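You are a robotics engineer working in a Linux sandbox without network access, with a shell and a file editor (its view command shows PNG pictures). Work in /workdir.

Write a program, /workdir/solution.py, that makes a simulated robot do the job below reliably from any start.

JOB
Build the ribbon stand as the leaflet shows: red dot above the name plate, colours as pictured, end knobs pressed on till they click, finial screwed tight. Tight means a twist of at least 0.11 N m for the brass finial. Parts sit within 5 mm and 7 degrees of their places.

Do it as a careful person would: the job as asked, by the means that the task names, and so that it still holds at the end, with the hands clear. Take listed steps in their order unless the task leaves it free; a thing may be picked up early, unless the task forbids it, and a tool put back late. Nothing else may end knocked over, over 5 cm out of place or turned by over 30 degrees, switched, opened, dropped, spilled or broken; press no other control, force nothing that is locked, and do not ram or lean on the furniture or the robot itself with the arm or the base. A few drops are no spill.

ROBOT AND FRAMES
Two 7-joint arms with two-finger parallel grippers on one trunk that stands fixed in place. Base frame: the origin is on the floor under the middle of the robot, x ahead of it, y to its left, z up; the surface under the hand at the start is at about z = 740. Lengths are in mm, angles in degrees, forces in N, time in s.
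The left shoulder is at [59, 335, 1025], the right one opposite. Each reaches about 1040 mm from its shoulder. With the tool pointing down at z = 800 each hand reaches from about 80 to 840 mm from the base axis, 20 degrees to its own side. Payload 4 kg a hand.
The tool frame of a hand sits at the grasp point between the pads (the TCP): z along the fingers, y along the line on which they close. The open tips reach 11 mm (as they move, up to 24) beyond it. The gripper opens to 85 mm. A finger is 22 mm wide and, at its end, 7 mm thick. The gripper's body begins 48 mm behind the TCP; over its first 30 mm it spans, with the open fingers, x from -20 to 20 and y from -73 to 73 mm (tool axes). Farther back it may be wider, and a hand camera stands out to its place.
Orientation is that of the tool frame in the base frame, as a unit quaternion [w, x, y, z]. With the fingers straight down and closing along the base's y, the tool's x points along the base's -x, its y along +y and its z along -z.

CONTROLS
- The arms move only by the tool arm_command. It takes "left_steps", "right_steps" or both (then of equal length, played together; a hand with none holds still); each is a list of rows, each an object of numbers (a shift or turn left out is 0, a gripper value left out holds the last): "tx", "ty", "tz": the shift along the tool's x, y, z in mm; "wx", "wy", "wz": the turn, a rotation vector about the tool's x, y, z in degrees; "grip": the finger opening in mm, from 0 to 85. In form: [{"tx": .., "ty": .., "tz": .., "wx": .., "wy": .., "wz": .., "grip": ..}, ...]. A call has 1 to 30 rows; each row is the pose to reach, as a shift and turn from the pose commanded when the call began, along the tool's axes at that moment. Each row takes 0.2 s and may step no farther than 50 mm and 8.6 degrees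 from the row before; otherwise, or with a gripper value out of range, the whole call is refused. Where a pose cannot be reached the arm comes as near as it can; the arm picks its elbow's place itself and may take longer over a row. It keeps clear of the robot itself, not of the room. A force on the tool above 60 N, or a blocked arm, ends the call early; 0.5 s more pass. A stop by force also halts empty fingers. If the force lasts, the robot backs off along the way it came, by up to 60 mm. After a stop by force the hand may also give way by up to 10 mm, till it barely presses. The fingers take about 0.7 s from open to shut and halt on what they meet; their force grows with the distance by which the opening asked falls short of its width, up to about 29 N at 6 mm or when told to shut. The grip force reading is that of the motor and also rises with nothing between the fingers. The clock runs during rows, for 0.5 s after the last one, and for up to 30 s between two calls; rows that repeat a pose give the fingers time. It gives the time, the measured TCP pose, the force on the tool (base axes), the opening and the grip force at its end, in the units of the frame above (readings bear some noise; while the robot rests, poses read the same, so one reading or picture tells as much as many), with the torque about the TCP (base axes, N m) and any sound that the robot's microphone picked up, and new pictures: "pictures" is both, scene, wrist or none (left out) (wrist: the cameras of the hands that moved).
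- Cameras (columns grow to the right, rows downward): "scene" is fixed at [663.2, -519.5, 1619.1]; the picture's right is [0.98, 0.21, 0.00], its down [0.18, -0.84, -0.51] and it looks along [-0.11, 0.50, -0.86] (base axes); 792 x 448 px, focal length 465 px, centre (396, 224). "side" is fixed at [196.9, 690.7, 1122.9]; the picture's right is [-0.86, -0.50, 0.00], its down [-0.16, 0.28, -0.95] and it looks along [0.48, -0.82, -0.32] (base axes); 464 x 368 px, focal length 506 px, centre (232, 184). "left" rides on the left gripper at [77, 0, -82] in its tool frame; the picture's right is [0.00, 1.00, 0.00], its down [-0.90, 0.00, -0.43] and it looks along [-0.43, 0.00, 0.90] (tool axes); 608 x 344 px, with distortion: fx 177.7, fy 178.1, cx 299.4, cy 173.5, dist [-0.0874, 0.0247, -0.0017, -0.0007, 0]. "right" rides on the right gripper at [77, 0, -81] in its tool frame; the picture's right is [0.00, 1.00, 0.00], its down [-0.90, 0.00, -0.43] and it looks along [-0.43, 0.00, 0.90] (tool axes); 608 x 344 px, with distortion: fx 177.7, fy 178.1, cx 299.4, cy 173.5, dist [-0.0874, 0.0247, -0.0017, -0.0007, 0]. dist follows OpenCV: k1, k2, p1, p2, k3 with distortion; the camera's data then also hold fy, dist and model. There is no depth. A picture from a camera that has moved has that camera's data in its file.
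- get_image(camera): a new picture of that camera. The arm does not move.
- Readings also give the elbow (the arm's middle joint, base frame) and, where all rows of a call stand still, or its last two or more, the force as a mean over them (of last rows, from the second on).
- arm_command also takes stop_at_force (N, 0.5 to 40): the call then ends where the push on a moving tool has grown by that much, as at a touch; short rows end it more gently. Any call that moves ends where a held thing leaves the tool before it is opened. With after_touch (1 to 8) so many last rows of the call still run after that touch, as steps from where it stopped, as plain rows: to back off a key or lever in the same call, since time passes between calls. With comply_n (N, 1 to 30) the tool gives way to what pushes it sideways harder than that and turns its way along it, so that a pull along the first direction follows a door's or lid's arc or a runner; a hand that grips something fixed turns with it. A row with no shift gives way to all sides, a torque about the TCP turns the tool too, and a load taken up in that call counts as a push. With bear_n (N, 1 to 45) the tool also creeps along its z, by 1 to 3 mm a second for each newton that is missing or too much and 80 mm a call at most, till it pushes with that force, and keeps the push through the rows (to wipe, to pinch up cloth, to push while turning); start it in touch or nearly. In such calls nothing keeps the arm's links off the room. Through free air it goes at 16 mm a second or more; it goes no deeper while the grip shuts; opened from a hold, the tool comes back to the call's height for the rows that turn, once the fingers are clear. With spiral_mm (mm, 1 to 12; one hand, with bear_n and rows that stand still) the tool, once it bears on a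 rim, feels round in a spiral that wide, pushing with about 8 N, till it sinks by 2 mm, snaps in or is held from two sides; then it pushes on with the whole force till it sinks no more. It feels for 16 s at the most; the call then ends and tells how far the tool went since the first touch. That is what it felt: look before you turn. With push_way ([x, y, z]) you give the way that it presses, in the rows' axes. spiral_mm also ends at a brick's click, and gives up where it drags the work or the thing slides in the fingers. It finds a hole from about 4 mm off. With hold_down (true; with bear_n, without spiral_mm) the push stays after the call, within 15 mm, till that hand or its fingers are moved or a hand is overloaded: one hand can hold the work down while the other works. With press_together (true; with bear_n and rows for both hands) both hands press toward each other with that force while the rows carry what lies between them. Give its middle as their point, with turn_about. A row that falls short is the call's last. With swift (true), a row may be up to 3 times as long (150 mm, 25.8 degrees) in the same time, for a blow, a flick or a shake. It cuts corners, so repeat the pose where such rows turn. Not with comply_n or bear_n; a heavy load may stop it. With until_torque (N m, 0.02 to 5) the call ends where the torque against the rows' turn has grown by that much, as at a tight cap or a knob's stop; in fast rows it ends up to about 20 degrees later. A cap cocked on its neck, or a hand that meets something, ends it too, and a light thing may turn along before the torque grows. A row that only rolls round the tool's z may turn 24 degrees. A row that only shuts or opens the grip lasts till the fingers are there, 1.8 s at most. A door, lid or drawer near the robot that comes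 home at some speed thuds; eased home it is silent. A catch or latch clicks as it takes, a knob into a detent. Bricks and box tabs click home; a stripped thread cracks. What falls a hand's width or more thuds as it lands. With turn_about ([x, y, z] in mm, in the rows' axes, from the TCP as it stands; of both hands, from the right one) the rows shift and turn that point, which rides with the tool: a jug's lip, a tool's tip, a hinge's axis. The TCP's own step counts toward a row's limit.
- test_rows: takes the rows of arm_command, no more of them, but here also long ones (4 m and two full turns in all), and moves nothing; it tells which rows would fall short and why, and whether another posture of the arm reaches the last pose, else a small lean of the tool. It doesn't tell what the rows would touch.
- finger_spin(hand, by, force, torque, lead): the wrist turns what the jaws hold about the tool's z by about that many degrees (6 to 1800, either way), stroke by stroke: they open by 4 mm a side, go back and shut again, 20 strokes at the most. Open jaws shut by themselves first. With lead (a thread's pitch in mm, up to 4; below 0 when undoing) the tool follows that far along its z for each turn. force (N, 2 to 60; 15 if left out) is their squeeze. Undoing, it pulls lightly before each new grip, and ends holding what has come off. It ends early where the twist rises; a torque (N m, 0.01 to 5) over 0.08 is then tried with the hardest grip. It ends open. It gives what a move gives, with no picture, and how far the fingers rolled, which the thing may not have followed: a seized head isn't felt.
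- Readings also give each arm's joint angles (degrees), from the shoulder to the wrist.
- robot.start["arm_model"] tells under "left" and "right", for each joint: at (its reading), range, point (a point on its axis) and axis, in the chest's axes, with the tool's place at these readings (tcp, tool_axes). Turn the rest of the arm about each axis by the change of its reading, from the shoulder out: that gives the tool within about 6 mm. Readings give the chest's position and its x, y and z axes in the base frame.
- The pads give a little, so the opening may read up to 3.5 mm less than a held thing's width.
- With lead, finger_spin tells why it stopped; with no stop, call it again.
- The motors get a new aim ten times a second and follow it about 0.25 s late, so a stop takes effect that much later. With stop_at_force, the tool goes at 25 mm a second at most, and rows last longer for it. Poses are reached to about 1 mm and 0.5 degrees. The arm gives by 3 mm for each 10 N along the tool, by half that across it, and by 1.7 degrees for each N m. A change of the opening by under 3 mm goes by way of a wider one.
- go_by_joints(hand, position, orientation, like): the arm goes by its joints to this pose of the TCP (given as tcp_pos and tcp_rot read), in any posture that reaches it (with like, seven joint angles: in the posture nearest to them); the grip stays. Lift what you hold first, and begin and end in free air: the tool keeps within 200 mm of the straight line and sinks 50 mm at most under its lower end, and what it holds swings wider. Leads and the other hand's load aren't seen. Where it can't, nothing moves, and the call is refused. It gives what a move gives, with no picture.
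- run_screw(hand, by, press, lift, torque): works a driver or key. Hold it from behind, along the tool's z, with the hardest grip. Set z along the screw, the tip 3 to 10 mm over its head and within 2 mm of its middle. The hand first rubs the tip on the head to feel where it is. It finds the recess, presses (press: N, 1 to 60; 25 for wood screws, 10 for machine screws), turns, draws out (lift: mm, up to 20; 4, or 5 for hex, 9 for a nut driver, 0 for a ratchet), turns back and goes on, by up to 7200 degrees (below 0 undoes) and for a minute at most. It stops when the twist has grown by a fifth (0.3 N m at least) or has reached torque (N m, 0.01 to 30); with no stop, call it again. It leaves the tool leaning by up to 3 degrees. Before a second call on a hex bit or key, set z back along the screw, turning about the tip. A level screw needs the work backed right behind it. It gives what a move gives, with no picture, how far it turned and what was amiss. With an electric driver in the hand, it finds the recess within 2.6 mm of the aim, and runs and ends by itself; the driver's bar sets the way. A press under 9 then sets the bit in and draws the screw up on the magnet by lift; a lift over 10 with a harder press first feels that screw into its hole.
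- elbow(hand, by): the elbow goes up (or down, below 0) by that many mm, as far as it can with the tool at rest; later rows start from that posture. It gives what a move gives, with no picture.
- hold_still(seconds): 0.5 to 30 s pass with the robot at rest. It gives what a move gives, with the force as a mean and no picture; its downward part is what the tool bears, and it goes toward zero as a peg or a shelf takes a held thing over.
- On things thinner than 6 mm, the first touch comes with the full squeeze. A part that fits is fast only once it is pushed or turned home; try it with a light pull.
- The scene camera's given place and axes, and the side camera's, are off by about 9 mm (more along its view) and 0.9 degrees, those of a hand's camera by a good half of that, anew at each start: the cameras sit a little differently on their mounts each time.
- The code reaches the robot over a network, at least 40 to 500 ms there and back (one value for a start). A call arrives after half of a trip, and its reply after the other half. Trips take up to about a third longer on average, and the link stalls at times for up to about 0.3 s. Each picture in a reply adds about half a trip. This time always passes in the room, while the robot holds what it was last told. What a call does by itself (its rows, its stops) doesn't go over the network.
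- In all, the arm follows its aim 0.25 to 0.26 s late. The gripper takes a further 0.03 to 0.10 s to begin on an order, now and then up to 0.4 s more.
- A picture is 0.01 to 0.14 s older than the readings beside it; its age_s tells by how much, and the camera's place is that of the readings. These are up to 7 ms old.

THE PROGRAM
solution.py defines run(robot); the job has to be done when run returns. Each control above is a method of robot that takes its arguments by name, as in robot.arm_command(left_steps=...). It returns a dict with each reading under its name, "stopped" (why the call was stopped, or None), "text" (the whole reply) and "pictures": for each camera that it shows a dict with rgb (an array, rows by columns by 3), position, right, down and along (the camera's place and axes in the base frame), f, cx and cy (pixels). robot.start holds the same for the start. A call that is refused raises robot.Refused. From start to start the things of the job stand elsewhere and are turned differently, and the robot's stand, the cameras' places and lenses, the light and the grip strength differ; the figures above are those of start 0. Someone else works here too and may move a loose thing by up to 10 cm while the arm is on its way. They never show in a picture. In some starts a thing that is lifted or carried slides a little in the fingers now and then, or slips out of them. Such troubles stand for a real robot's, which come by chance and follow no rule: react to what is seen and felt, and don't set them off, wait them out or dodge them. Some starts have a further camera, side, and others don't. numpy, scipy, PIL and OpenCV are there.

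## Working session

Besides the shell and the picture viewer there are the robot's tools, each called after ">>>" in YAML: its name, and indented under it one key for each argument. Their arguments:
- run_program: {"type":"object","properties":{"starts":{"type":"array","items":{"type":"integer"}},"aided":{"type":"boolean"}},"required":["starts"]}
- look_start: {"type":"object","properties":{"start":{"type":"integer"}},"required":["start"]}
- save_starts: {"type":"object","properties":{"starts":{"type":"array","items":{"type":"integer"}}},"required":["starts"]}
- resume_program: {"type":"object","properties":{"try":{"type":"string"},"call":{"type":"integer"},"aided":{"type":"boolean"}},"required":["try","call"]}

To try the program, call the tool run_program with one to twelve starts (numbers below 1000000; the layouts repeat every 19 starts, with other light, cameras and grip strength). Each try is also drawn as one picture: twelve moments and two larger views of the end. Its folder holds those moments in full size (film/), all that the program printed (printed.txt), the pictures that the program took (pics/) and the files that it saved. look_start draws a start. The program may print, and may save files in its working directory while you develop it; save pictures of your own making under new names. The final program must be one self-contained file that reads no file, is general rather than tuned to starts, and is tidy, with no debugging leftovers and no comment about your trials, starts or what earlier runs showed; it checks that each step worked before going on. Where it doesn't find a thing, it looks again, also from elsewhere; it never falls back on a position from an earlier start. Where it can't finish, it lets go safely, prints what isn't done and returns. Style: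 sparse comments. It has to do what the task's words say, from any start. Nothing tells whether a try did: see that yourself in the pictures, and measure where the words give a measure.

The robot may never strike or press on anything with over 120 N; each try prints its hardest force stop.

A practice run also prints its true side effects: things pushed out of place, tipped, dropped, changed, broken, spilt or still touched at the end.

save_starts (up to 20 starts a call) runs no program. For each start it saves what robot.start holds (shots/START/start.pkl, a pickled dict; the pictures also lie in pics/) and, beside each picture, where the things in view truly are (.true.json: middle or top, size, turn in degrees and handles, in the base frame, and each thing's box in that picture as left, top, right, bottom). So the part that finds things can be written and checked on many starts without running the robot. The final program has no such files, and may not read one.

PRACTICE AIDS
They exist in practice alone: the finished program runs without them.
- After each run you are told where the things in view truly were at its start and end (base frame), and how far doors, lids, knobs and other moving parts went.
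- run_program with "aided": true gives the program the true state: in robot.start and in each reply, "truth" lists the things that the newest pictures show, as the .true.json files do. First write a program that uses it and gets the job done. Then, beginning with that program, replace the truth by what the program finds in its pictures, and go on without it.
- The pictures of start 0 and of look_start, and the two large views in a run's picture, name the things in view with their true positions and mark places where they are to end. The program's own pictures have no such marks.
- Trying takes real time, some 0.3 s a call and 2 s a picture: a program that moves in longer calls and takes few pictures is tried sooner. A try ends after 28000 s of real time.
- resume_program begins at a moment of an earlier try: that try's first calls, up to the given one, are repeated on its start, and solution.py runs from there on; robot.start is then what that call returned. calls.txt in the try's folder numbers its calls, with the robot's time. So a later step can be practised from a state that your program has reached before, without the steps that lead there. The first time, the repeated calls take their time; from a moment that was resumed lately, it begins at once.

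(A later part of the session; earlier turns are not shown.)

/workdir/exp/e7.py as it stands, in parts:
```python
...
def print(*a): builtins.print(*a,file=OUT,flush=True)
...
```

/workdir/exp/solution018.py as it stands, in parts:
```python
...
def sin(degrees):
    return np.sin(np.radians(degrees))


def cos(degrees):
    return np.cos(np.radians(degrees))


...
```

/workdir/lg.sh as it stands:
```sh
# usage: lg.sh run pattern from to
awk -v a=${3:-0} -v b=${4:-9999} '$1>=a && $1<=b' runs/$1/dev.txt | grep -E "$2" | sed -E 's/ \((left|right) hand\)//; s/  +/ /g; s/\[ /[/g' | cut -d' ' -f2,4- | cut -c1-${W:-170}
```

View /workdir/v/a.png

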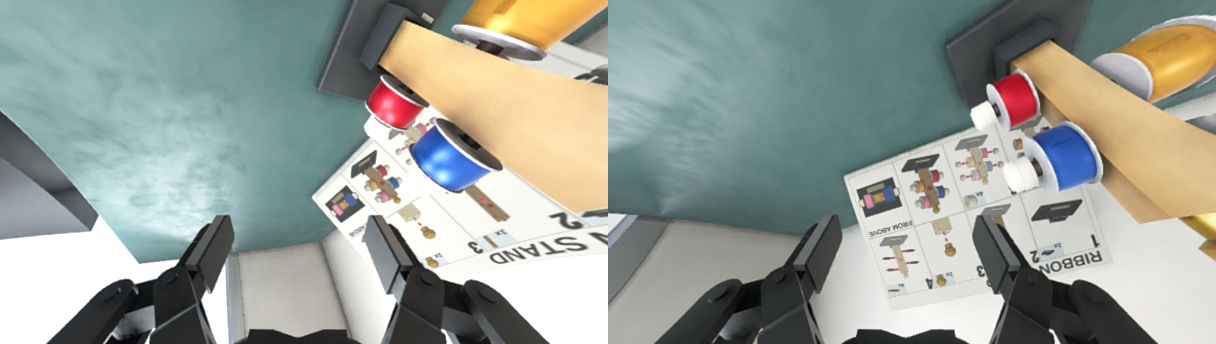

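>>> run_program:
  starts: [100,111,112,113,114,115,116,117,118,119]
  aided: true

```text
start 100: the program ran to its end; ended at 1238 s after 460 calls; force stops 0; side effects: none; picture: runs/019_start100/film.png
truly, at the start (base frame, mm): iron foot middle [467.0, -5.0, 761.0], turned -3.0 degrees; wooden post middle [624.0, -1.0, 848.0], turned 158.0 degrees; spool arm middle [306.0, 192.0, 789.0], turned -74.0 degrees; small red ribbon spool middle [440.0, -199.0, 755.0], turned -148.0 degrees; spool arm middle [324.0, 125.0, 789.0], turned -74.0 degrees; small gold ribbon spool middle [573.0, -383.0, 755.0], turned 145.0 degrees; spool arm middle [373.0, 211.0, 789.0], turned -74.0 degrees; small blue ribbon spool middle [529.0, -116.0, 755.0], turned -85.0 degrees; spool arm middle [392.0, 144.0, 789.0], turned -74.0 degrees; small pink ribbon spool middle [363.0, -320.0, 755.0], turned -9.0 degrees; brass finial middle [334.0, -81.0, 758.0], turned -121.0 degrees; end knob middle [462.0, 156.0, 750.0], turned 127.0 degrees; end knob middle [334.0, 43.0, 750.0], turned -73.0 degrees; end knob middle [329.0, -12.0, 750.0], turned -90.0 degrees; end knob middle [404.0, -106.0, 750.0], turned -104.0 degrees; arm holder middle [349.0, 168.0, 755.0], turned -74.0 degrees
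truly, at the end (base frame, mm): iron foot middle [486.0, 14.0, 761.0], turned -90.0 degrees; wooden post middle [486.0, 14.0, 860.0], turned -90.0 degrees; spool arm middle [486.0, 45.0, 897.0], turned -179.0 degrees; small red ribbon spool middle [486.0, 54.0, 818.0], turned 2.0 degrees; spool arm middle [486.0, -17.0, 933.0], turned -179.0 degrees; small gold ribbon spool middle [486.0, -27.0, 854.0], turned 1.0 degrees; spool arm middle [486.0, 45.0, 819.0], turned -177.0 degrees; small blue ribbon spool middle [486.0, 53.0, 896.0], turned 4.0 degrees; spool arm middle [486.0, -17.0, 855.0], turned 180.0 degrees; small pink ribbon spool middle [486.0, -26.0, 932.0], turned -178.0 degrees; brass finial middle [486.0, 14.0, 975.0], turned -136.0 degrees; end knob middle [486.0, 87.0, 818.0], turned 1.0 degrees; end knob middle [487.0, -59.0, 932.0], turned -8.0 degrees; end knob middle [485.0, 87.0, 896.0], turned -177.0 degrees; end knob middle [486.0, -59.0, 854.0], turned -3.0 degrees
At the finial: the knob is not where it was.
At the pink spool: the right hand did not get through (stopped in row 4 (right hand): the arm was blocked (upper arm on something outside); the commanded pose is now the measured one).
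At the knob for the blue spool: the knob slipped out of the fingers.
The ribbon stand is built.
calls 460 clock 1238 cpu 58

start 111: the program ran to its end; ended at 1104 s after 395 calls; force stops 0; side effects: none; picture: runs/019_start111/film.png
truly, at the start (base frame, mm): iron foot middle [597.0, -23.0, 761.0], turned 97.0 degrees; wooden post middle [784.0, 253.0, 848.0], turned 77.0 degrees; spool arm middle [523.0, 334.0, 789.0], turned -79.0 degrees; small red ribbon spool middle [466.0, -374.0, 755.0], turned 113.0 degrees; spool arm middle [537.0, 266.0, 789.0], turned -79.0 degrees; small gold ribbon spool middle [623.0, -164.0, 755.0], turned 8.0 degrees; spool arm middle [592.0, 348.0, 789.0], turned -79.0 degrees; small blue ribbon spool middle [607.0, -272.0, 755.0], turned 72.0 degrees; spool arm middle [606.0, 279.0, 789.0], turned -79.0 degrees; small pink ribbon spool middle [483.0, -250.0, 755.0], turned -75.0 degrees; brass finial middle [650.0, -380.0, 758.0], turned -130.0 degrees; end knob middle [463.0, 401.0, 750.0], turned -117.0 degrees; end knob middle [404.0, 28.0, 750.0], turned -83.0 degrees; end knob middle [473.0, -132.0, 750.0], turned 93.0 degrees; end knob middle [707.0, -50.0, 750.0], turned -127.0 degrees; arm holder middle [564.0, 307.0, 755.0], turned -79.0 degrees
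truly, at the end (base frame, mm): iron foot middle [597.0, -23.0, 761.0], turned 97.0 degrees; wooden post middle [597.0, -23.0, 860.0], turned 97.0 degrees; spool arm middle [593.0, 8.0, 933.0], turned -2.0 degrees; small red ribbon spool middle [602.0, -63.0, 818.0], turned 10.0 degrees; spool arm middle [601.0, -53.0, 897.0], turned -172.0 degrees; small gold ribbon spool middle [593.0, 17.0, 854.0], turned -74.0 degrees; spool arm middle [594.0, 8.0, 855.0], turned -3.0 degrees; small blue ribbon spool middle [602.0, -62.0, 896.0], turned -180.0 degrees; spool arm middle [601.0, -53.0, 819.0], turned -173.0 degrees; small pink ribbon spool middle [592.0, 18.0, 932.0], turned -170.0 degrees; brass finial middle [597.0, -23.0, 975.0], turned 162.0 degrees; end knob middle [589.0, 50.0, 854.0], turned 4.0 degrees; end knob middle [607.0, -95.0, 896.0], turned 7.0 degrees; end knob middle [606.0, -95.0, 818.0], turned 177.0 degrees; end knob middle [588.0, 50.0, 932.0], turned 5.0 degrees; arm holder middle [564.0, 307.0, 755.0], turned -79.0 degrees
At the knob for the blue spool: the knob slipped out of the fingers.
The ribbon stand is built.
calls 395 clock 1104 cpu 49

start 112: the program ran to its end; ended at 1081 s after 398 calls; force stops 0; side effects: none; picture: runs/019_start112/film.png
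truly, at the start (base frame, mm): iron foot middle [595.0, 44.0, 761.0], turned 110.0 degrees; wooden post middle [478.0, 346.0, 848.0], turned -55.0 degrees; spool arm middle [413.0, 250.0, 789.0], turned -91.0 degrees; small red ribbon spool middle [372.0, -238.0, 755.0], turned -3.0 degrees; spool arm middle [412.0, 180.0, 789.0], turned -91.0 degrees; small gold ribbon spool middle [506.0, -374.0, 755.0], turned -104.0 degrees; spool arm middle [483.0, 249.0, 789.0], turned -91.0 degrees; small blue ribbon spool middle [699.0, -398.0, 755.0], turned 41.0 degrees; spool arm middle [482.0, 179.0, 789.0], turned -91.0 degrees; small pink ribbon spool middle [647.0, -277.0, 755.0], turned -168.0 degrees; brass finial middle [491.0, -137.0, 758.0], turned -138.0 degrees; end knob middle [603.0, 185.0, 750.0], turned -96.0 degrees; end knob middle [412.0, 70.0, 750.0], turned -164.0 degrees; end knob middle [415.0, -172.0, 750.0], turned -64.0 degrees; end knob middle [668.0, -114.0, 750.0], turned 162.0 degrees; arm holder middle [447.0, 214.0, 755.0], turned -91.0 degrees
truly, at the end (base frame, mm): iron foot middle [595.0, 42.0, 761.0], turned 90.0 degrees; wooden post middle [595.0, 42.0, 860.0], turned 90.0 degrees; spool arm middle [595.0, 73.0, 933.0], turned -34.0 degrees; small red ribbon spool middle [595.0, 2.0, 818.0], turned -179.0 degrees; spool arm middle [595.0, 11.0, 897.0], turned 180.0 degrees; small gold ribbon spool middle [595.0, 83.0, 854.0], turned -3.0 degrees; spool arm middle [595.0, 73.0, 855.0], turned -10.0 degrees; small blue ribbon spool middle [595.0, 2.0, 896.0], turned 173.0 degrees; spool arm middle [595.0, 10.0, 819.0], turned -10.0 degrees; small pink ribbon spool middle [595.0, 83.0, 932.0], turned 0.0 degrees; brass finial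 middle [595.0, 42.0, 975.0], turned -123.0 degrees; end knob middle [595.0, 114.0, 932.0], turned -5.0 degrees; end knob middle [595.0, 114.0, 854.0], turned -2.0 degrees; end knob middle [594.0, -31.0, 818.0], turned -171.0 degrees; end knob middle [594.0, -31.0, 896.0], turned -1.0 degrees; arm holder middle [448.0, 214.0, 755.0], turned -90.0 degrees
The ribbon stand is built.
calls 398 clock 1081 cpu 49

start 113: the program ran to its end; ended at 1187 s after 441 calls; force stops 0; side effects: none; picture: runs/019_start113/film.png
truly, at the start (base frame, mm): iron foot middle [516.0, -42.0, 761.0], turned 14.0 degrees; wooden post middle [742.0, 270.0, 848.0], turned 80.0 degrees; spool arm middle [488.0, 204.0, 789.0], turned -55.0 degrees; small red ribbon spool middle [812.0, -364.0, 755.0], turned 51.0 degrees; spool arm middle [528.0, 146.0, 789.0], turned -55.0 degrees; small gold ribbon spool middle [444.0, -433.0, 755.0], turned 175.0 degrees; spool arm middle [545.0, 244.0, 789.0], turned -55.0 degrees; small blue ribbon spool middle [695.0, -212.0, 755.0], turned -159.0 degrees; spool arm middle [585.0, 187.0, 789.0], turned -55.0 degrees; small pink ribbon spool middle [629.0, -380.0, 755.0], turned 27.0 degrees; brass finial middle [484.0, -185.0, 758.0], turned -139.0 degrees; end knob middle [689.0, 81.0, 750.0], turned 148.0 degrees; end knob middle [393.0, 43.0, 750.0], turned -71.0 degrees; end knob middle [389.0, -137.0, 750.0], turned -162.0 degrees; end knob middle [665.0, -133.0, 750.0], turned 94.0 degrees; arm holder middle [536.0, 195.0, 755.0], turned -55.0 degrees
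truly, at the end (base frame, mm): iron foot middle [515.0, -20.0, 761.0], turned 90.0 degrees; wooden post middle [516.0, -20.0, 860.0], turned 90.0 degrees; spool arm middle [516.0, 11.0, 933.0], turned -180.0 degrees; small red ribbon spool middle [516.0, -60.0, 818.0], turned 91.0 degrees; spool arm middle [516.0, -51.0, 897.0], turned 179.0 degrees; small gold ribbon spool middle [515.0, 21.0, 854.0], turned 1.0 degrees; spool arm middle [515.0, 11.0, 855.0], turned -170.0 degrees; small blue ribbon spool middle [516.0, -59.0, 896.0], turned 0.0 degrees; spool arm middle [516.0, -51.0, 819.0], turned -177.0 degrees; small pink ribbon spool middle [516.0, 21.0, 932.0], turned -179.0 degrees; brass finial middle [516.0, -20.0, 975.0], turned -3.0 degrees; end knob middle [515.0, 53.0, 932.0], turned 2.0 degrees; end knob middle [515.0, 53.0, 854.0], turned -178.0 degrees; end knob middle [516.0, -93.0, 818.0], turned 1.0 degrees; end knob middle [516.0, -93.0, 896.0], turned 7.0 degrees
At the red spool: the red spool slipped out of the fingers.
At the knob for the gold spool: the knob was not between the fingers.
The ribbon stand is built.
calls 441 clock 1187 cpu 59

start 114: the program ran to its end; ended at 1218 s after 441 calls; force stops 0; side effects: none; picture: runs/019_start114/film.png
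truly, at the start (base frame, mm): iron foot middle [617.0, -41.0, 761.0], turned -46.0 degrees; wooden post middle [702.0, 268.0, 848.0], turned -84.0 degrees; spool arm middle [555.0, 180.0, 789.0], turned -84.0 degrees; small red ribbon spool middle [630.0, -207.0, 755.0], turned -127.0 degrees; spool arm middle [563.0, 110.0, 789.0], turned -84.0 degrees; small gold ribbon spool middle [762.0, -311.0, 755.0], turned 128.0 degrees; spool arm middle [625.0, 188.0, 789.0], turned -84.0 degrees; small blue ribbon spool middle [413.0, -325.0, 755.0], turned -138.0 degrees; spool arm middle [633.0, 118.0, 789.0], turned -84.0 degrees; small pink ribbon spool middle [650.0, -323.0, 755.0], turned -168.0 degrees; brass finial middle [570.0, -298.0, 758.0], turned -49.0 degrees; end knob middle [438.0, 162.0, 750.0], turned 93.0 degrees; end knob middle [466.0, -107.0, 750.0], turned -163.0 degrees; end knob middle [462.0, 73.0, 750.0], turned -70.0 degrees; end knob middle [403.0, -120.0, 750.0], turned -132.0 degrees; arm holder middle [594.0, 149.0, 755.0], turned -84.0 degrees
truly, at the end (base frame, mm): iron foot middle [597.0, -41.0, 761.0], turned -90.0 degrees; wooden post middle [597.0, -41.0, 860.0], turned -90.0 degrees; spool arm middle [597.0, -10.0, 897.0], turned -10.0 degrees; small red ribbon spool middle [597.0, -1.0, 818.0], turned 0.0 degrees; spool arm middle [597.0, -72.0, 933.0], turned -180.0 degrees; small gold ribbon spool middle [597.0, -80.0, 854.0], turned -3.0 degrees; spool arm middle [597.0, -9.0, 819.0], turned -10.0 degrees; small blue ribbon spool middle [597.0, 0.0, 896.0], turned -3.0 degrees; spool arm middle [597.0, -72.0, 855.0], turned -180.0 degrees; small pink ribbon spool middle [597.0, -81.0, 932.0], turned -2.0 degrees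; brass finial middle [597.0, -41.0, 975.0], turned 83.0 degrees; end knob middle [598.0, 32.0, 818.0], turned 6.0 degrees; end knob middle [597.0, -113.0, 932.0], turned 0.0 degrees; end knob middle [597.0, 32.0, 896.0], turned -177.0 degrees; end knob middle [597.0, -113.0, 854.0], turned 1.0 degrees
The ribbon stand is built.
calls 441 clock 1218 cpu 71

start 115: the program ran to its end; ended at 1762 s after 647 calls; force stops 0; side effects: none; picture: runs/019_start115/film.png
truly, at the start (base frame, mm): iron foot middle [519.0, 66.0, 761.0], turned 133.0 degrees; wooden post middle [596.0, 388.0, 848.0], turned 37.0 degrees; spool arm middle [441.0, 328.0, 789.0], turned -92.0 degrees; small red ribbon spool middle [465.0, -103.0, 755.0], turned -83.0 degrees; spool arm middle [438.0, 258.0, 789.0], turned -92.0 degrees; small gold ribbon spool middle [626.0, -360.0, 755.0], turned -28.0 degrees; spool arm middle [511.0, 325.0, 789.0], turned -92.0 degrees; small blue ribbon spool middle [426.0, -283.0, 755.0], turned 123.0 degrees; spool arm middle [508.0, 255.0, 789.0], turned -92.0 degrees; small pink ribbon spool middle [343.0, -99.0, 755.0], turned 41.0 degrees; brass finial middle [573.0, -201.0, 758.0], turned 76.0 degrees; end knob middle [393.0, 166.0, 750.0], turned 4.0 degrees; end knob middle [571.0, 257.0, 750.0], turned 49.0 degrees; end knob middle [331.0, 212.0, 750.0], turned 51.0 degrees; end knob middle [610.0, -63.0, 750.0], turned -171.0 degrees; arm holder middle [475.0, 292.0, 755.0], turned -92.0 degrees
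truly, at the end (base frame, mm): iron foot middle [518.0, 64.0, 761.0], turned 90.0 degrees; wooden post middle [518.0, 64.0, 860.0], turned 90.0 degrees; spool arm middle [518.0, 95.0, 933.0], turned -10.0 degrees; small red ribbon spool middle [518.0, 24.0, 818.0], turned -6.0 degrees; spool arm middle [518.0, 33.0, 897.0], turned -179.0 degrees; small gold ribbon spool middle [519.0, 105.0, 854.0], turned -178.0 degrees; spool arm middle [518.0, 95.0, 855.0], turned -11.0 degrees; small blue ribbon spool middle [517.0, 24.0, 896.0], turned 3.0 degrees; spool arm middle [518.0, 32.0, 819.0], turned -180.0 degrees; small pink ribbon spool middle [519.0, 106.0, 932.0], turned 179.0 degrees; brass finial middle [518.0, 64.0, 975.0], turned -1.0 degrees; end knob middle [519.0, 136.0, 932.0], turned 179.0 degrees; end knob middle [518.0, -9.0, 896.0], turned 1.0 degrees; end knob middle [519.0, 137.0, 854.0], turned 153.0 degrees; end knob middle [518.0, -9.0, 818.0], turned -1.0 degrees; arm holder middle [475.0, 290.0, 755.0], turned -93.0 degrees
At the finial: the finial slipped out of the fingers.
At the finial: the finial slipped out of the fingers.
At the finial: the finial slipped out of the fingers.
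At the finial: the right hand did not get through (stopped in row 1 (right hand): the held thing left the tool; the commanded pose is now the measured one).
At the gold spool: the gold spool slipped out of the fingers.
At the knob for the gold spool: the knob slipped out of the fingers.
At the knob for the blue spool: the knob slipped out of the fingers.
The ribbon stand is built.
calls 647 clock 1762 cpu 111

start 116: the program ran to its end; ended at 1100 s after 373 calls; force stops 0; side effects: none; picture: runs/019_start116/film.png
truly, at the start (base frame, mm): iron foot middle [603.0, -36.0, 761.0], turned 91.0 degrees; wooden post middle [575.0, 100.0, 848.0], turned -35.0 degrees; spool arm middle [418.0, 216.0, 789.0], turned -73.0 degrees; small red ribbon spool middle [402.0, -317.0, 755.0], turned -75.0 degrees; spool arm middle [439.0, 149.0, 789.0], turned -73.0 degrees; small gold ribbon spool middle [531.0, -197.0, 755.0], turned 114.0 degrees; spool arm middle [486.0, 236.0, 789.0], turned -73.0 degrees; small blue ribbon spool middle [661.0, -235.0, 755.0], turned -105.0 degrees; spool arm middle [506.0, 169.0, 789.0], turned -73.0 degrees; small pink ribbon spool middle [632.0, -323.0, 755.0], turned 78.0 degrees; brass finial middle [620.0, -161.0, 758.0], turned -152.0 degrees; end knob middle [641.0, 114.0, 750.0], turned -115.0 degrees; end knob middle [439.0, 17.0, 750.0], turned -62.0 degrees; end knob middle [359.0, -52.0, 750.0], turned -121.0 degrees; end knob middle [482.0, -39.0, 750.0], turned 106.0 degrees; arm holder middle [462.0, 193.0, 755.0], turned -73.0 degrees
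truly, at the end (base frame, mm): iron foot middle [603.0, -36.0, 761.0], turned 91.0 degrees; wooden post middle [603.0, -36.0, 860.0], turned 91.0 degrees; spool arm middle [603.0, -5.0, 933.0], turned -9.0 degrees; small red ribbon spool middle [604.0, -76.0, 818.0], turned -81.0 degrees; spool arm middle [603.0, -67.0, 897.0], turned -170.0 degrees; small gold ribbon spool middle [603.0, 5.0, 854.0], turned 178.0 degrees; spool arm middle [603.0, -5.0, 855.0], turned -9.0 degrees; small blue ribbon spool middle [604.0, -77.0, 896.0], turned -153.0 degrees; spool arm middle [604.0, -67.0, 819.0], turned -9.0 degrees; small pink ribbon spool middle [602.0, 4.0, 932.0], turned 180.0 degrees; brass finial middle [603.0, -36.0, 975.0], turned 179.0 degrees; end knob middle [602.0, 37.0, 932.0], turned -1.0 degrees; end knob middle [602.0, 37.0, 854.0], turned -177.0 degrees; end knob middle [604.0, -109.0, 818.0], turned 0.0 degrees; end knob middle [604.0, -109.0, 896.0], turned 7.0 degrees
The ribbon stand is built.
calls 373 clock 1100 cpu 43

start 117: the program ran to its end; ended at 1236 s after 408 calls; force stops 0; side effects: none; picture: runs/019_start117/film.png
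truly, at the start (base frame, mm): iron foot middle [525.0, 1.0, 761.0], turned 90.0 degrees; wooden post middle [327.0, 150.0, 848.0], turned 112.0 degrees; spool arm middle [421.0, 228.0, 789.0], turned -82.0 degrees; small red ribbon spool middle [300.0, -245.0, 755.0], turned -86.0 degrees; spool arm middle [430.0, 158.0, 789.0], turned -82.0 degrees; small gold ribbon spool middle [588.0, -513.0, 755.0], turned -171.0 degrees; spool arm middle [490.0, 237.0, 789.0], turned -82.0 degrees; small blue ribbon spool middle [565.0, -270.0, 755.0], turned 87.0 degrees; spool arm middle [499.0, 167.0, 789.0], turned -82.0 degrees; small pink ribbon spool middle [502.0, -431.0, 755.0], turned -156.0 degrees; brass finial middle [421.0, -383.0, 758.0], turned -133.0 degrees; end knob middle [330.0, 83.0, 750.0], turned 42.0 degrees; end knob middle [378.0, 17.0, 750.0], turned -60.0 degrees; end knob middle [371.0, -199.0, 750.0], turned 153.0 degrees; end knob middle [446.0, -210.0, 750.0], turned 130.0 degrees; arm holder middle [460.0, 198.0, 755.0], turned -82.0 degrees
truly, at the end (base frame, mm): iron foot middle [525.0, 1.0, 761.0], turned 89.0 degrees; wooden post middle [525.0, 1.0, 860.0], turned 89.0 degrees; spool arm middle [525.0, 32.0, 933.0], turned -11.0 degrees; small red ribbon spool middle [525.0, -38.0, 818.0], turned -1.0 degrees; spool arm middle [525.0, -30.0, 897.0], turned 180.0 degrees; small gold ribbon spool middle [526.0, 41.0, 854.0], turned 180.0 degrees; spool arm middle [525.0, 32.0, 855.0], turned -4.0 degrees; small blue ribbon spool middle [525.0, -38.0, 896.0], turned 5.0 degrees; spool arm middle [525.0, -30.0, 819.0], turned 180.0 degrees; small pink ribbon spool middle [526.0, 42.0, 932.0], turned -1.0 degrees; brass finial middle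 [525.0, 1.0, 975.0], turned 46.0 degrees; end knob middle [526.0, 74.0, 854.0], turned 152.0 degrees; end knob middle [526.0, 74.0, 932.0], turned -180.0 degrees; end knob middle [524.0, -72.0, 818.0], turned 5.0 degrees; end knob middle [524.0, -72.0, 896.0], turned 3.0 degrees
At the knob for the pink spool: the knob is not where it was.
The ribbon stand is built.
calls 408 clock 1236 cpu 48

start 118: the program ran to its end; ended at 1158 s after 441 calls; force stops 0; side effects: none; picture: runs/019_start118/film.png
truly, at the start (base frame, mm): iron foot middle [580.0, 35.0, 761.0], turned -133.0 degrees; wooden post middle [437.0, 343.0, 848.0], turned -14.0 degrees; spool arm middle [475.0, 245.0, 789.0], turned -95.0 degrees; small red ribbon spool middle [489.0, -400.0, 755.0], turned -107.0 degrees; spool arm middle [469.0, 175.0, 789.0], turned -95.0 degrees; small gold ribbon spool middle [765.0, -284.0, 755.0], turned 85.0 degrees; spool arm middle [545.0, 239.0, 789.0], turned -95.0 degrees; small blue ribbon spool middle [539.0, -257.0, 755.0], turned -155.0 degrees; spool arm middle [539.0, 169.0, 789.0], turned -95.0 degrees; small pink ribbon spool middle [458.0, -148.0, 755.0], turned 29.0 degrees; brass finial middle [581.0, -122.0, 758.0], turned 126.0 degrees; end knob middle [626.0, 251.0, 750.0], turned -84.0 degrees; end knob middle [376.0, 79.0, 750.0], turned -94.0 degrees; end knob middle [415.0, 2.0, 750.0], turned 154.0 degrees; end knob middle [681.0, -229.0, 750.0], turned 35.0 degrees; arm holder middle [507.0, 207.0, 755.0], turned -95.0 degrees
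truly, at the end (base frame, mm): iron foot middle [580.0, 35.0, 761.0], turned -90.0 degrees; wooden post middle [580.0, 35.0, 860.0], turned -90.0 degrees; spool arm middle [580.0, 66.0, 897.0], turned -9.0 degrees; small red ribbon spool middle [580.0, 75.0, 818.0], turned -1.0 degrees; spool arm middle [581.0, 4.0, 933.0], turned -179.0 degrees; small gold ribbon spool middle [581.0, -5.0, 854.0], turned 90.0 degrees; spool arm middle [580.0, 66.0, 819.0], turned -10.0 degrees; small blue ribbon spool middle [580.0, 75.0, 896.0], turned 3.0 degrees; spool arm middle [581.0, 4.0, 855.0], turned -179.0 degrees; small pink ribbon spool middle [580.0, -4.0, 932.0], turned 180.0 degrees; brass finial middle [580.0, 35.0, 975.0], turned -174.0 degrees; end knob middle [580.0, 108.0, 896.0], turned 1.0 degrees; end knob middle [580.0, 108.0, 818.0], turned -176.0 degrees; end knob middle [581.0, -38.0, 932.0], turned 2.0 degrees; end knob middle [581.0, -38.0, 854.0], turned 179.0 degrees
The ribbon stand is built.
calls 441 clock 1158 cpu 46

start 119: the program ran to its end; ended at 1220 s after 451 calls; force stops 0; side effects: none; picture: runs/019_start119/film.png
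truly, at the start (base frame, mm): iron foot middle [467.0, -5.0, 761.0], turned -3.0 degrees; wooden post middle [624.0, -1.0, 848.0], turned 158.0 degrees; spool arm middle [306.0, 192.0, 789.0], turned -74.0 degrees; small red ribbon spool middle [440.0, -199.0, 755.0], turned -148.0 degrees; spool arm middle [324.0, 125.0, 789.0], turned -74.0 degrees; small gold ribbon spool middle [573.0, -383.0, 755.0], turned 145.0 degrees; spool arm middle [373.0, 211.0, 789.0], turned -74.0 degrees; small blue ribbon spool middle [529.0, -116.0, 755.0], turned -85.0 degrees; spool arm middle [392.0, 144.0, 789.0], turned -74.0 degrees; small pink ribbon spool middle [363.0, -320.0, 755.0], turned -9.0 degrees; brass finial middle [334.0, -81.0, 758.0], turned -121.0 degrees; end knob middle [462.0, 156.0, 750.0], turned 127.0 degrees; end knob middle [334.0, 43.0, 750.0], turned -73.0 degrees; end knob middle [329.0, -12.0, 750.0], turned -90.0 degrees; end knob middle [404.0, -106.0, 750.0], turned -104.0 degrees; arm holder middle [349.0, 168.0, 755.0], turned -74.0 degrees
truly, at the end (base frame, mm): iron foot middle [488.0, 14.0, 761.0], turned -90.0 degrees; wooden post middle [489.0, 14.0, 860.0], turned -90.0 degrees; spool arm middle [489.0, 45.0, 897.0], turned -180.0 degrees; small red ribbon spool middle [489.0, 54.0, 818.0], turned 1.0 degrees; spool arm middle [488.0, -17.0, 933.0], turned 180.0 degrees; small gold ribbon spool middle [488.0, -25.0, 854.0], turned 0.0 degrees; spool arm middle [489.0, 45.0, 819.0], turned -177.0 degrees; small blue ribbon spool middle [489.0, 54.0, 896.0], turned 3.0 degrees; spool arm middle [488.0, -17.0, 855.0], turned 179.0 degrees; small pink ribbon spool middle [488.0, -27.0, 932.0], turned -180.0 degrees; brass finial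 middle [489.0, 14.0, 975.0], turned -135.0 degrees; end knob middle [489.0, 87.0, 818.0], turned 0.0 degrees; end knob middle [489.0, 87.0, 896.0], turned 2.0 degrees; end knob middle [488.0, -59.0, 932.0], turned -5.0 degrees; end knob middle [488.0, -59.0, 854.0], turned -6.0 degrees
At the knob for the pink spool: the knob was not between the fingers.
The ribbon stand is built.
calls 451 clock 1220 cpu 62
```

```bash
cd /workdir; grep -n "blocked" runs/01*/dev.txt | cut -c1-260; n=$(grep "blocked" runs/019_start100/dev.txt | head -1 | awk '{print $1}'); W=220 sh lg.sh 019_start100 . $((n-9)) $((n+6)); python3 - <<E
import pickle
c,l=pickle.load(open('runs/019_start100/log.pkl','rb'))
for k in range($n-4,$n+3): r=c[k][2]; print(k+1,r['right_joint angles'],r['right_elbow'],r['right_tcp_pos'],r['left_elbow'])
E
python3 slips.py 019
```

```text
runs/011_start0/dev.txt:40:  37   87.4    l move<shift<pick_up [604.1 -32.6 778.1] n11 off [-13.2   8.4 -64.8] 3.7 el 17 F [ 1.5 -0.3 -8.8] w 42.6 row 11 (left hand): the arm was blocked ['stops so far: 1']
runs/011_start0/dev.txt:42:  37   87.4 TROUBLE the left hand did not get through (stopped in row 11 (left hand): the arm was blocked; the commanded pose is now the measured one)
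runs/011_start0/dev.txt:43:  38   90.4    l move<travel<set_down [595.4 -34.3 780. ] n9 off [-15.   11.7 -63.2] 5.3 el 35 F [-0.6 -0.3 -6.3] w 43.2 row 9 (left hand): the arm was blocked ['stops so far: 2']
runs/011_start0/dev.txt:45:  38   90.4 TROUBLE the left hand did not get through (stopped in row 9 (left hand): the arm was blocked; the commanded pose is now the measured one)
runs/011_start0/dev.txt:46:  39   92.6    l move<travel<set_down [592.5 -36.6 780.5] n5 off [-17.9   9.4 -62.7] 5.2 el 34 F [-0.3  0.8 -6.8] w 42.8 row 5 (left hand): the arm was blocked ['stops so far: 3']
runs/011_start0/dev.txt:48:  39   92.6 TROUBLE the left hand did not get through (stopped in row 5 (left hand): the arm was blocked; the commanded pose is now the measured one)
runs/011_start0/dev.txt:49:  40   94.8    l move<travel<set_down [594.9 -36.4 780.5] n5 off [-15.5   9.6 -62.7] 5.3 el 32 F [ 0.2  1.2 -6.7] w 42.8 row 5 (left hand): the arm was blocked ['stops so far: 4']
runs/011_start0/dev.txt:51:  40   94.8 TROUBLE the left hand did not get through (stopped in row 5 (left hand): the arm was blocked; the commanded pose is now the measured one)
runs/011_start0/dev.txt:52:  41   97.0    l move<travel<set_down [595.9 -34.6 780.3] n5 off [-14.5  11.4 -62.9] 5.0 el 33 F [ 1.4  0.2 -4.9] w 42.8 row 5 (left hand): the arm was blocked ['stops so far: 5']
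runs/011_start0/dev.txt:54:  41   97.0 TROUBLE the left hand did not get through (stopped in row 5 (left hand): the arm was blocked; the commanded pose is now the measured one)
runs/011_start0/dev.txt:55:  42   99.2    l move<travel<set_down [595.4 -37.3 780.4] n5 off [-15.    8.7 -62.8] 5.2 el 32 F [ 0.2  0.  -6.9] w 43.3 row 5 (left hand): the arm was blocked ['stops so far: 6']
runs/011_start0/dev.txt:57:  42   99.2 TROUBLE the left hand did not get through (stopped in row 5 (left hand): the arm was blocked; the commanded pose is now the measured one)
runs/019_start100/dev.txt:395: 287  851.9    r pick_up<fetch<mount [ 363.8 -319.6  778.9] n11 off [ -0.5   3.4 -52.8] 0.6 el 219 F [-0.2  0.4 -0.8] w 55.6 row 5 (right hand): the arm was blocked (upper arm on something outside) ['the right upper arm leant on s
runs/019_start100/dev.txt:398: 290  855.7    r move<shift<pick_up [ 363.  -319.7  779.6] n7 off [ -1.9   5.5 -53.8] 0.9 el 217 F [0.7 0.4 0.3] w 80.8 row 4 (right hand): the arm was blocked (upper arm on something outside) ['the right upper arm leant on someth
runs/019_start100/dev.txt:399: 290  855.7 TROUBLE the right hand did not get through (stopped in row 4 (right hand): the arm was blocked (upper arm on something outside); the commanded pose is now the measured one)
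278 pic right look<look<mount #67
278 confirm foot True agree 0.75/401 moved 0.4 0.1 ERR [0.6 -0.2 0. ] yaw -90.0/-89.7 tilt 0/0.0
278 seat blue spool True agree 0.66/173 out -1.2 ERR [0.3 -0.3 0.1] yaw 4.0/90.3 tilt 92/92.4
278 ===== pink spool
278 PICK pink spool right grip 0 [362.8 -320.4 740. ]
279 l raise_elbow<travel<park [484.8 129.5 902.9] el 1 F [0.2 -0.9 -0.2] w 80.5 
280 l move<travel<park [391.5 469.5 1110.8] n29 off [1.5 -0.5 0.8] 0.5 el 21 F [0.1 0.6 -0.4] w 80.5 
281 r grip<pick_up<fetch [401.6 57. 983.6] n2 off [0.1 -0.2 0.2] 0.0 el 70 F [-0.3 0.4 0.6] w 80.4 
282 r move<travel<pick_up [364.5 -325.9 831.5] n23 off [0.5 -1. 0.9] 0.2 el 223 F [0.2 0.4 0. ] w 80.4 
283 pic right look<look<pick_up #68
283 confirm pink spool True agree 1.00/91 moved 0.5 0.0 ERR [0.2 0. 0. ] yaw -9.0/0.0 tilt 0/0.0
284 r move<grasp<pick_up [364.5 -324.5 811. ] n4 off [0.1 0. 0.4] 0.2 el 224 F [-0.7 0.1 -1.3] w 80.4 
285 r feel<grasp<pick_up [364.6 -325.9 766.9] n11 off [0.2 -1.4 1.3] 0.6 el 214 F [0.7 0.4 0.5] w 80.4 ['the right upper arm leant on something, up to 23 N']
286 r grip<grasp<pick_up [364.3 -323. 766.7] n2 off [-0.2 2.2 0.4] 0.3 el 216 F [-0.1 -1.1 -0.6] w 55.6 ['the right upper arm leant on something, up to 38 N', 'hardest press of base, trunk or arm so far: 38 N']
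287 r pick_up<fetch<mount [363.8 -319.6 778.9] n11 off [-0.5 3.4 -52.8] 0.6 el 219 F [-0.2 0.4 -0.8] w 55.6 row 5: the arm was blocked (upper arm on something outside) ['the right upper arm leant on something, up to 64 N
288 r feel<pick_up<fetch [365. -325.7 768.5] n3 off [0.7 -2.7 1.8] 0.5 el 217 F [-0.3 0.1 -0.6] w 55.6 ['the right upper arm leant on something, up to 25 N', 'hardest press of base, trunk or arm so far: 62 N', 'stops so 
289 r grip<let_go<pick_up [364.7 -324.7 768.3] n2 off [-0.3 1. -0.2] 0.2 el 217 F [0.2 -0.8 0.5] w 80.8 ['the right upper arm leant on something, up to 26 N', 'hardest press of base, trunk or arm so far: 62 N', 'stops so
290 r move<shift<pick_up [363. -319.7 779.6] n7 off [-1.9 5.5 -53.8] 0.9 el 217 F [0.7 0.4 0.3] w 80.8 row 4: the arm was blocked (upper arm on something outside) ['the right upper arm leant on something, up to 57 N', 'h
290 TROUBLE the right hand did not get through (stopped in row 4: the arm was blocked (upper arm on something outside); the commanded pose is now the measured one)
291 r raise_elbow<travel<park [363.3 -319. 779.2] el 22 F [0.2 0. 0.2] w 80.8 ['the right upper arm leant on something, up to 13 N', 'hardest press of base, trunk or arm so far: 62 N', 'stops so far: 2']
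292 r move<travel<park [389.4 -470.7 1108.7] n12 off [-0.6 -0.7 -1.3] 0.6 el 37 F [-0.1 0.2 -0.7] w 80.8 ['hardest press of base, trunk or arm so far: 62 N', 'stops so far: 2']
293 l move<travel<look_from [464.7 163.3 1075.6] n16 off [-0.3 -0.6 -1. ] 0.2 el 37 F [0.1 0. -0.7] w 80.5 ['hardest press of base, trunk or arm so far: 62 N', 'stops so far: 2']
284 [-64.2, 60.2, -67.9, 118.7, 35.2, 49.3, 83.6] [205.8, -660.3, 1237.0] [364.5, -324.5, 811.0] [89.1, 376.7, 1442.1]
285 [-61.6, 63.9, -61.7, 119.4, 40.3, 43.9, 83.0] [231.9, -666.2, 1217.1] [364.6, -325.9, 766.9] [89.1, 376.7, 1442.1]
286 [-61.6, 63.9, -61.7, 120.0, 40.6, 43.0, 82.7] [228.9, -665.1, 1214.6] [364.3, -323.0, 766.7] [89.1, 376.7, 1442.1]
287 [-62.1, 63.2, -64.0, 120.1, 39.9, 44.7, 82.0] [226.1, -662.6, 1218.9] [363.8, -319.6, 778.9] [89.1, 376.7, 1442.1]
288 [-61.8, 63.8, -62.3, 119.8, 41.1, 43.7, 82.0] [227.8, -664.7, 1215.4] [365.0, -325.7, 768.5] [89.1, 376.7, 1442.1]
289 [-61.8, 63.8, -62.3, 120.0, 41.2, 43.5, 82.0] [227.8, -664.7, 1215.4] [364.7, -324.7, 768.3] [89.1, 376.7, 1442.1]
290 [-62.1, 63.3, -64.0, 119.9, 39.4, 45.0, 82.1] [226.4, -661.1, 1219.8] [363.0, -319.7, 779.6] [89.1, 376.7, 1442.1]
019_start100 knob pick_up<fetch<mount tcp [288.  39. 818.] rows 11 stopped in row 10 
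     
019_start111 knob move<travel<mount tcp [408. -42. 900.] rows 30 stopped in row 11 
     0s [386, -8, 750] t0
019_start113 spool move<travel<mount tcp [ 774. -299.  891.] rows 27 stopped in row 7 (
     0s [806, -355, 755] t0 | 60s [805, -355, 819] t0
019_start115 finial move<travel<mount tcp [ 532. -121.  947.] rows 22 stopped in row 12 
     0s [443, -177, 755] t71
019_start115 finial pick_up<fetch<mount tcp [ 455. -178.  812.] rows 11 stopped in row 9 (
     
019_start115 finial move<travel<mount tcp [ 377.   14. 1016.] rows 30 
     0s [319, -40, 755] t71 | 1s [327, -48, 755] t71
019_start115 spool move<travel<mount tcp [ 634. -168.  925.] rows 30 stopped in row 12 
     0s [599, -263, 755] t0 | 67s [599, -263, 820] t0
019_start115 knob pick_up<fetch<mount tcp [335. 218. 825.] rows 11 stopped in row 11 
     
019_start115 knob move<travel<mount tcp [356.   5. 913.] rows 25 stopped in row 11 
     0s [352, 68, 750] t180
```

View /workdir/runs/019_start100/film.png

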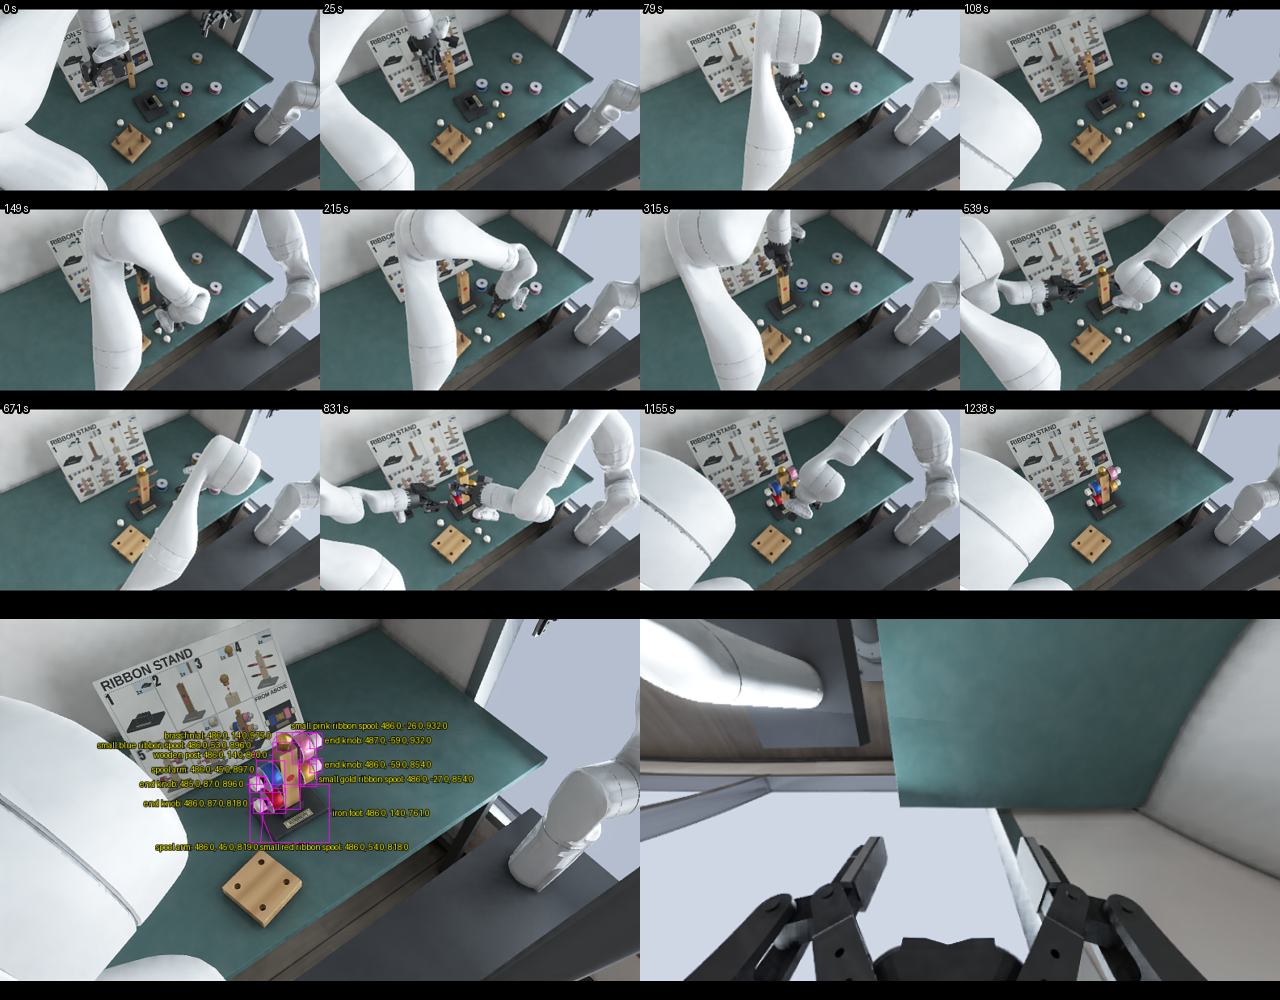

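```bash
cd /workdir && cat > txt.py <<'E'
import glob,pickle,re,collections,sys,numpy as np
C=collections.defaultdict(set)
for p in sys.argv[1].split(','):
 for d in sorted(glob.glob('runs/%s_*'%p)):
    c,l=pickle.load(open(d+'/log.pkl','rb'))
    for n,(name,k,r) in enumerate(c):
        for x in r['text'].split('\n'):
            if not x.startswith(('left_','right_','clock','chest')): C[re.sub(r'-?[\d.]+','#',x).replace('left','H').replace('right','H')[:150]].add(d[5:].replace('start',''))
    p,half,yaw=l[-1]['table']
    E={h:np.array([r[h+'_elbow'] for _,_,r in c if h+'_elbow' in r]) for h in('left','right')}
    u=np.array([-np.sin(np.radians(yaw)),np.cos(np.radians(yaw)),0])
    print(d[5:].replace('start',''),'%.0f/%.0f'%(half[1]-((E['left']-p)@u).max(),half[1]+((E['right']-p)@u).min()),end='; ')
print()
for k,v in C.items(): print(len(v),k,sorted(v) if len(v)<6 else '')
E
python3 txt.py 011,013,016,017,019 | cut -c1-1200
```

```text
011_0 110/167; 011_1 78/73; 011_11 -31/207; 011_12 208/-44; 011_14 50/136; 011_16 35/18; 011_3 -8/195; 011_4 143/123; 011_5 109/92; 011_6 211/65; 011_7 125/97; 011_8 215/73; 013_14 8/7; 013_18 65/205; 013_2 81/107; 013_5 167/72; 013_6 198/57; 013_8 183/70; 016_1 87/-0; 016_10 96/54; 016_11 41/158; 016_12 169/-25; 016_13 174/16; 016_15 74/33; 016_16 32/102; 016_17 37/110; 016_3 29/108; 016_4 160/127; 016_7 158/-3; 016_9 119/64; 017_10 116/49; 017_11 63/207; 017_12 150/69; 017_13 180/7; 017_15 110/99; 017_16 37/11; 017_17 74/107; 017_18 24/140; 017_2 90/128; 017_4 113/96; 017_7 90/-20; 017_8 189/31; 019_100 104/-41; 019_111 92/6; 019_112 51/75; 019_113 64/218; 019_114 78/126; 019_115 122/7; 019_116 80/159; 019_117 -23/196; 019_118 131/89; 019_119 129/59; 
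52 H joints allow a turn about the tool's z of: [#, #] 
52 taken 
2 stops so far: # ['011_0', '019_100']
1 stopped in row # (H hand): the arm was blocked; the commanded pose is now the measured one ['011_0']
51 stopped in row # (H hand): the force on the tool changed by as much as was asked; the commanded pose now lies on the row's line, as far along as the t 
45 fingers rolled: # 
45 strokes: # 
45 stopped: the twist at the wrist rose to the torque asked for 
35 heard: snap 
2 H hand out of reach, approached as far as the arm can: row # (row #: the arm would meet the robot's body; short by # mm and # degrees) ['011_12', '016_12']
2 the H upper arm leant on something, up to # N ['011_12', '019_100']
15 stopped in row # (H hand): the held thing H the tool; the commanded pose is now the measured one 
1 heard: thud, thud, thud ['013_2']
22 heard: thud 
2 H hand out of reach, approached as far as the arm can: row # ['016_10', '016_12']
1 H hand out of reach, approached as far as the arm can: row # (row #: the arm would meet the other arm; short by # mm and # degrees) ['016_12']
2 heard: thud, thud ['016_15', '016_16']
1 heard: thud, thud, thud, thud ['017_16']
1 heard: pop ['017_4']
1 hardest press of base, trunk or arm so far: # N ['019_100']
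1 stopped in row # (H hand): the arm was blocked (upper arm on something outside); the commanded pose is now the measured one ['019_100']
```

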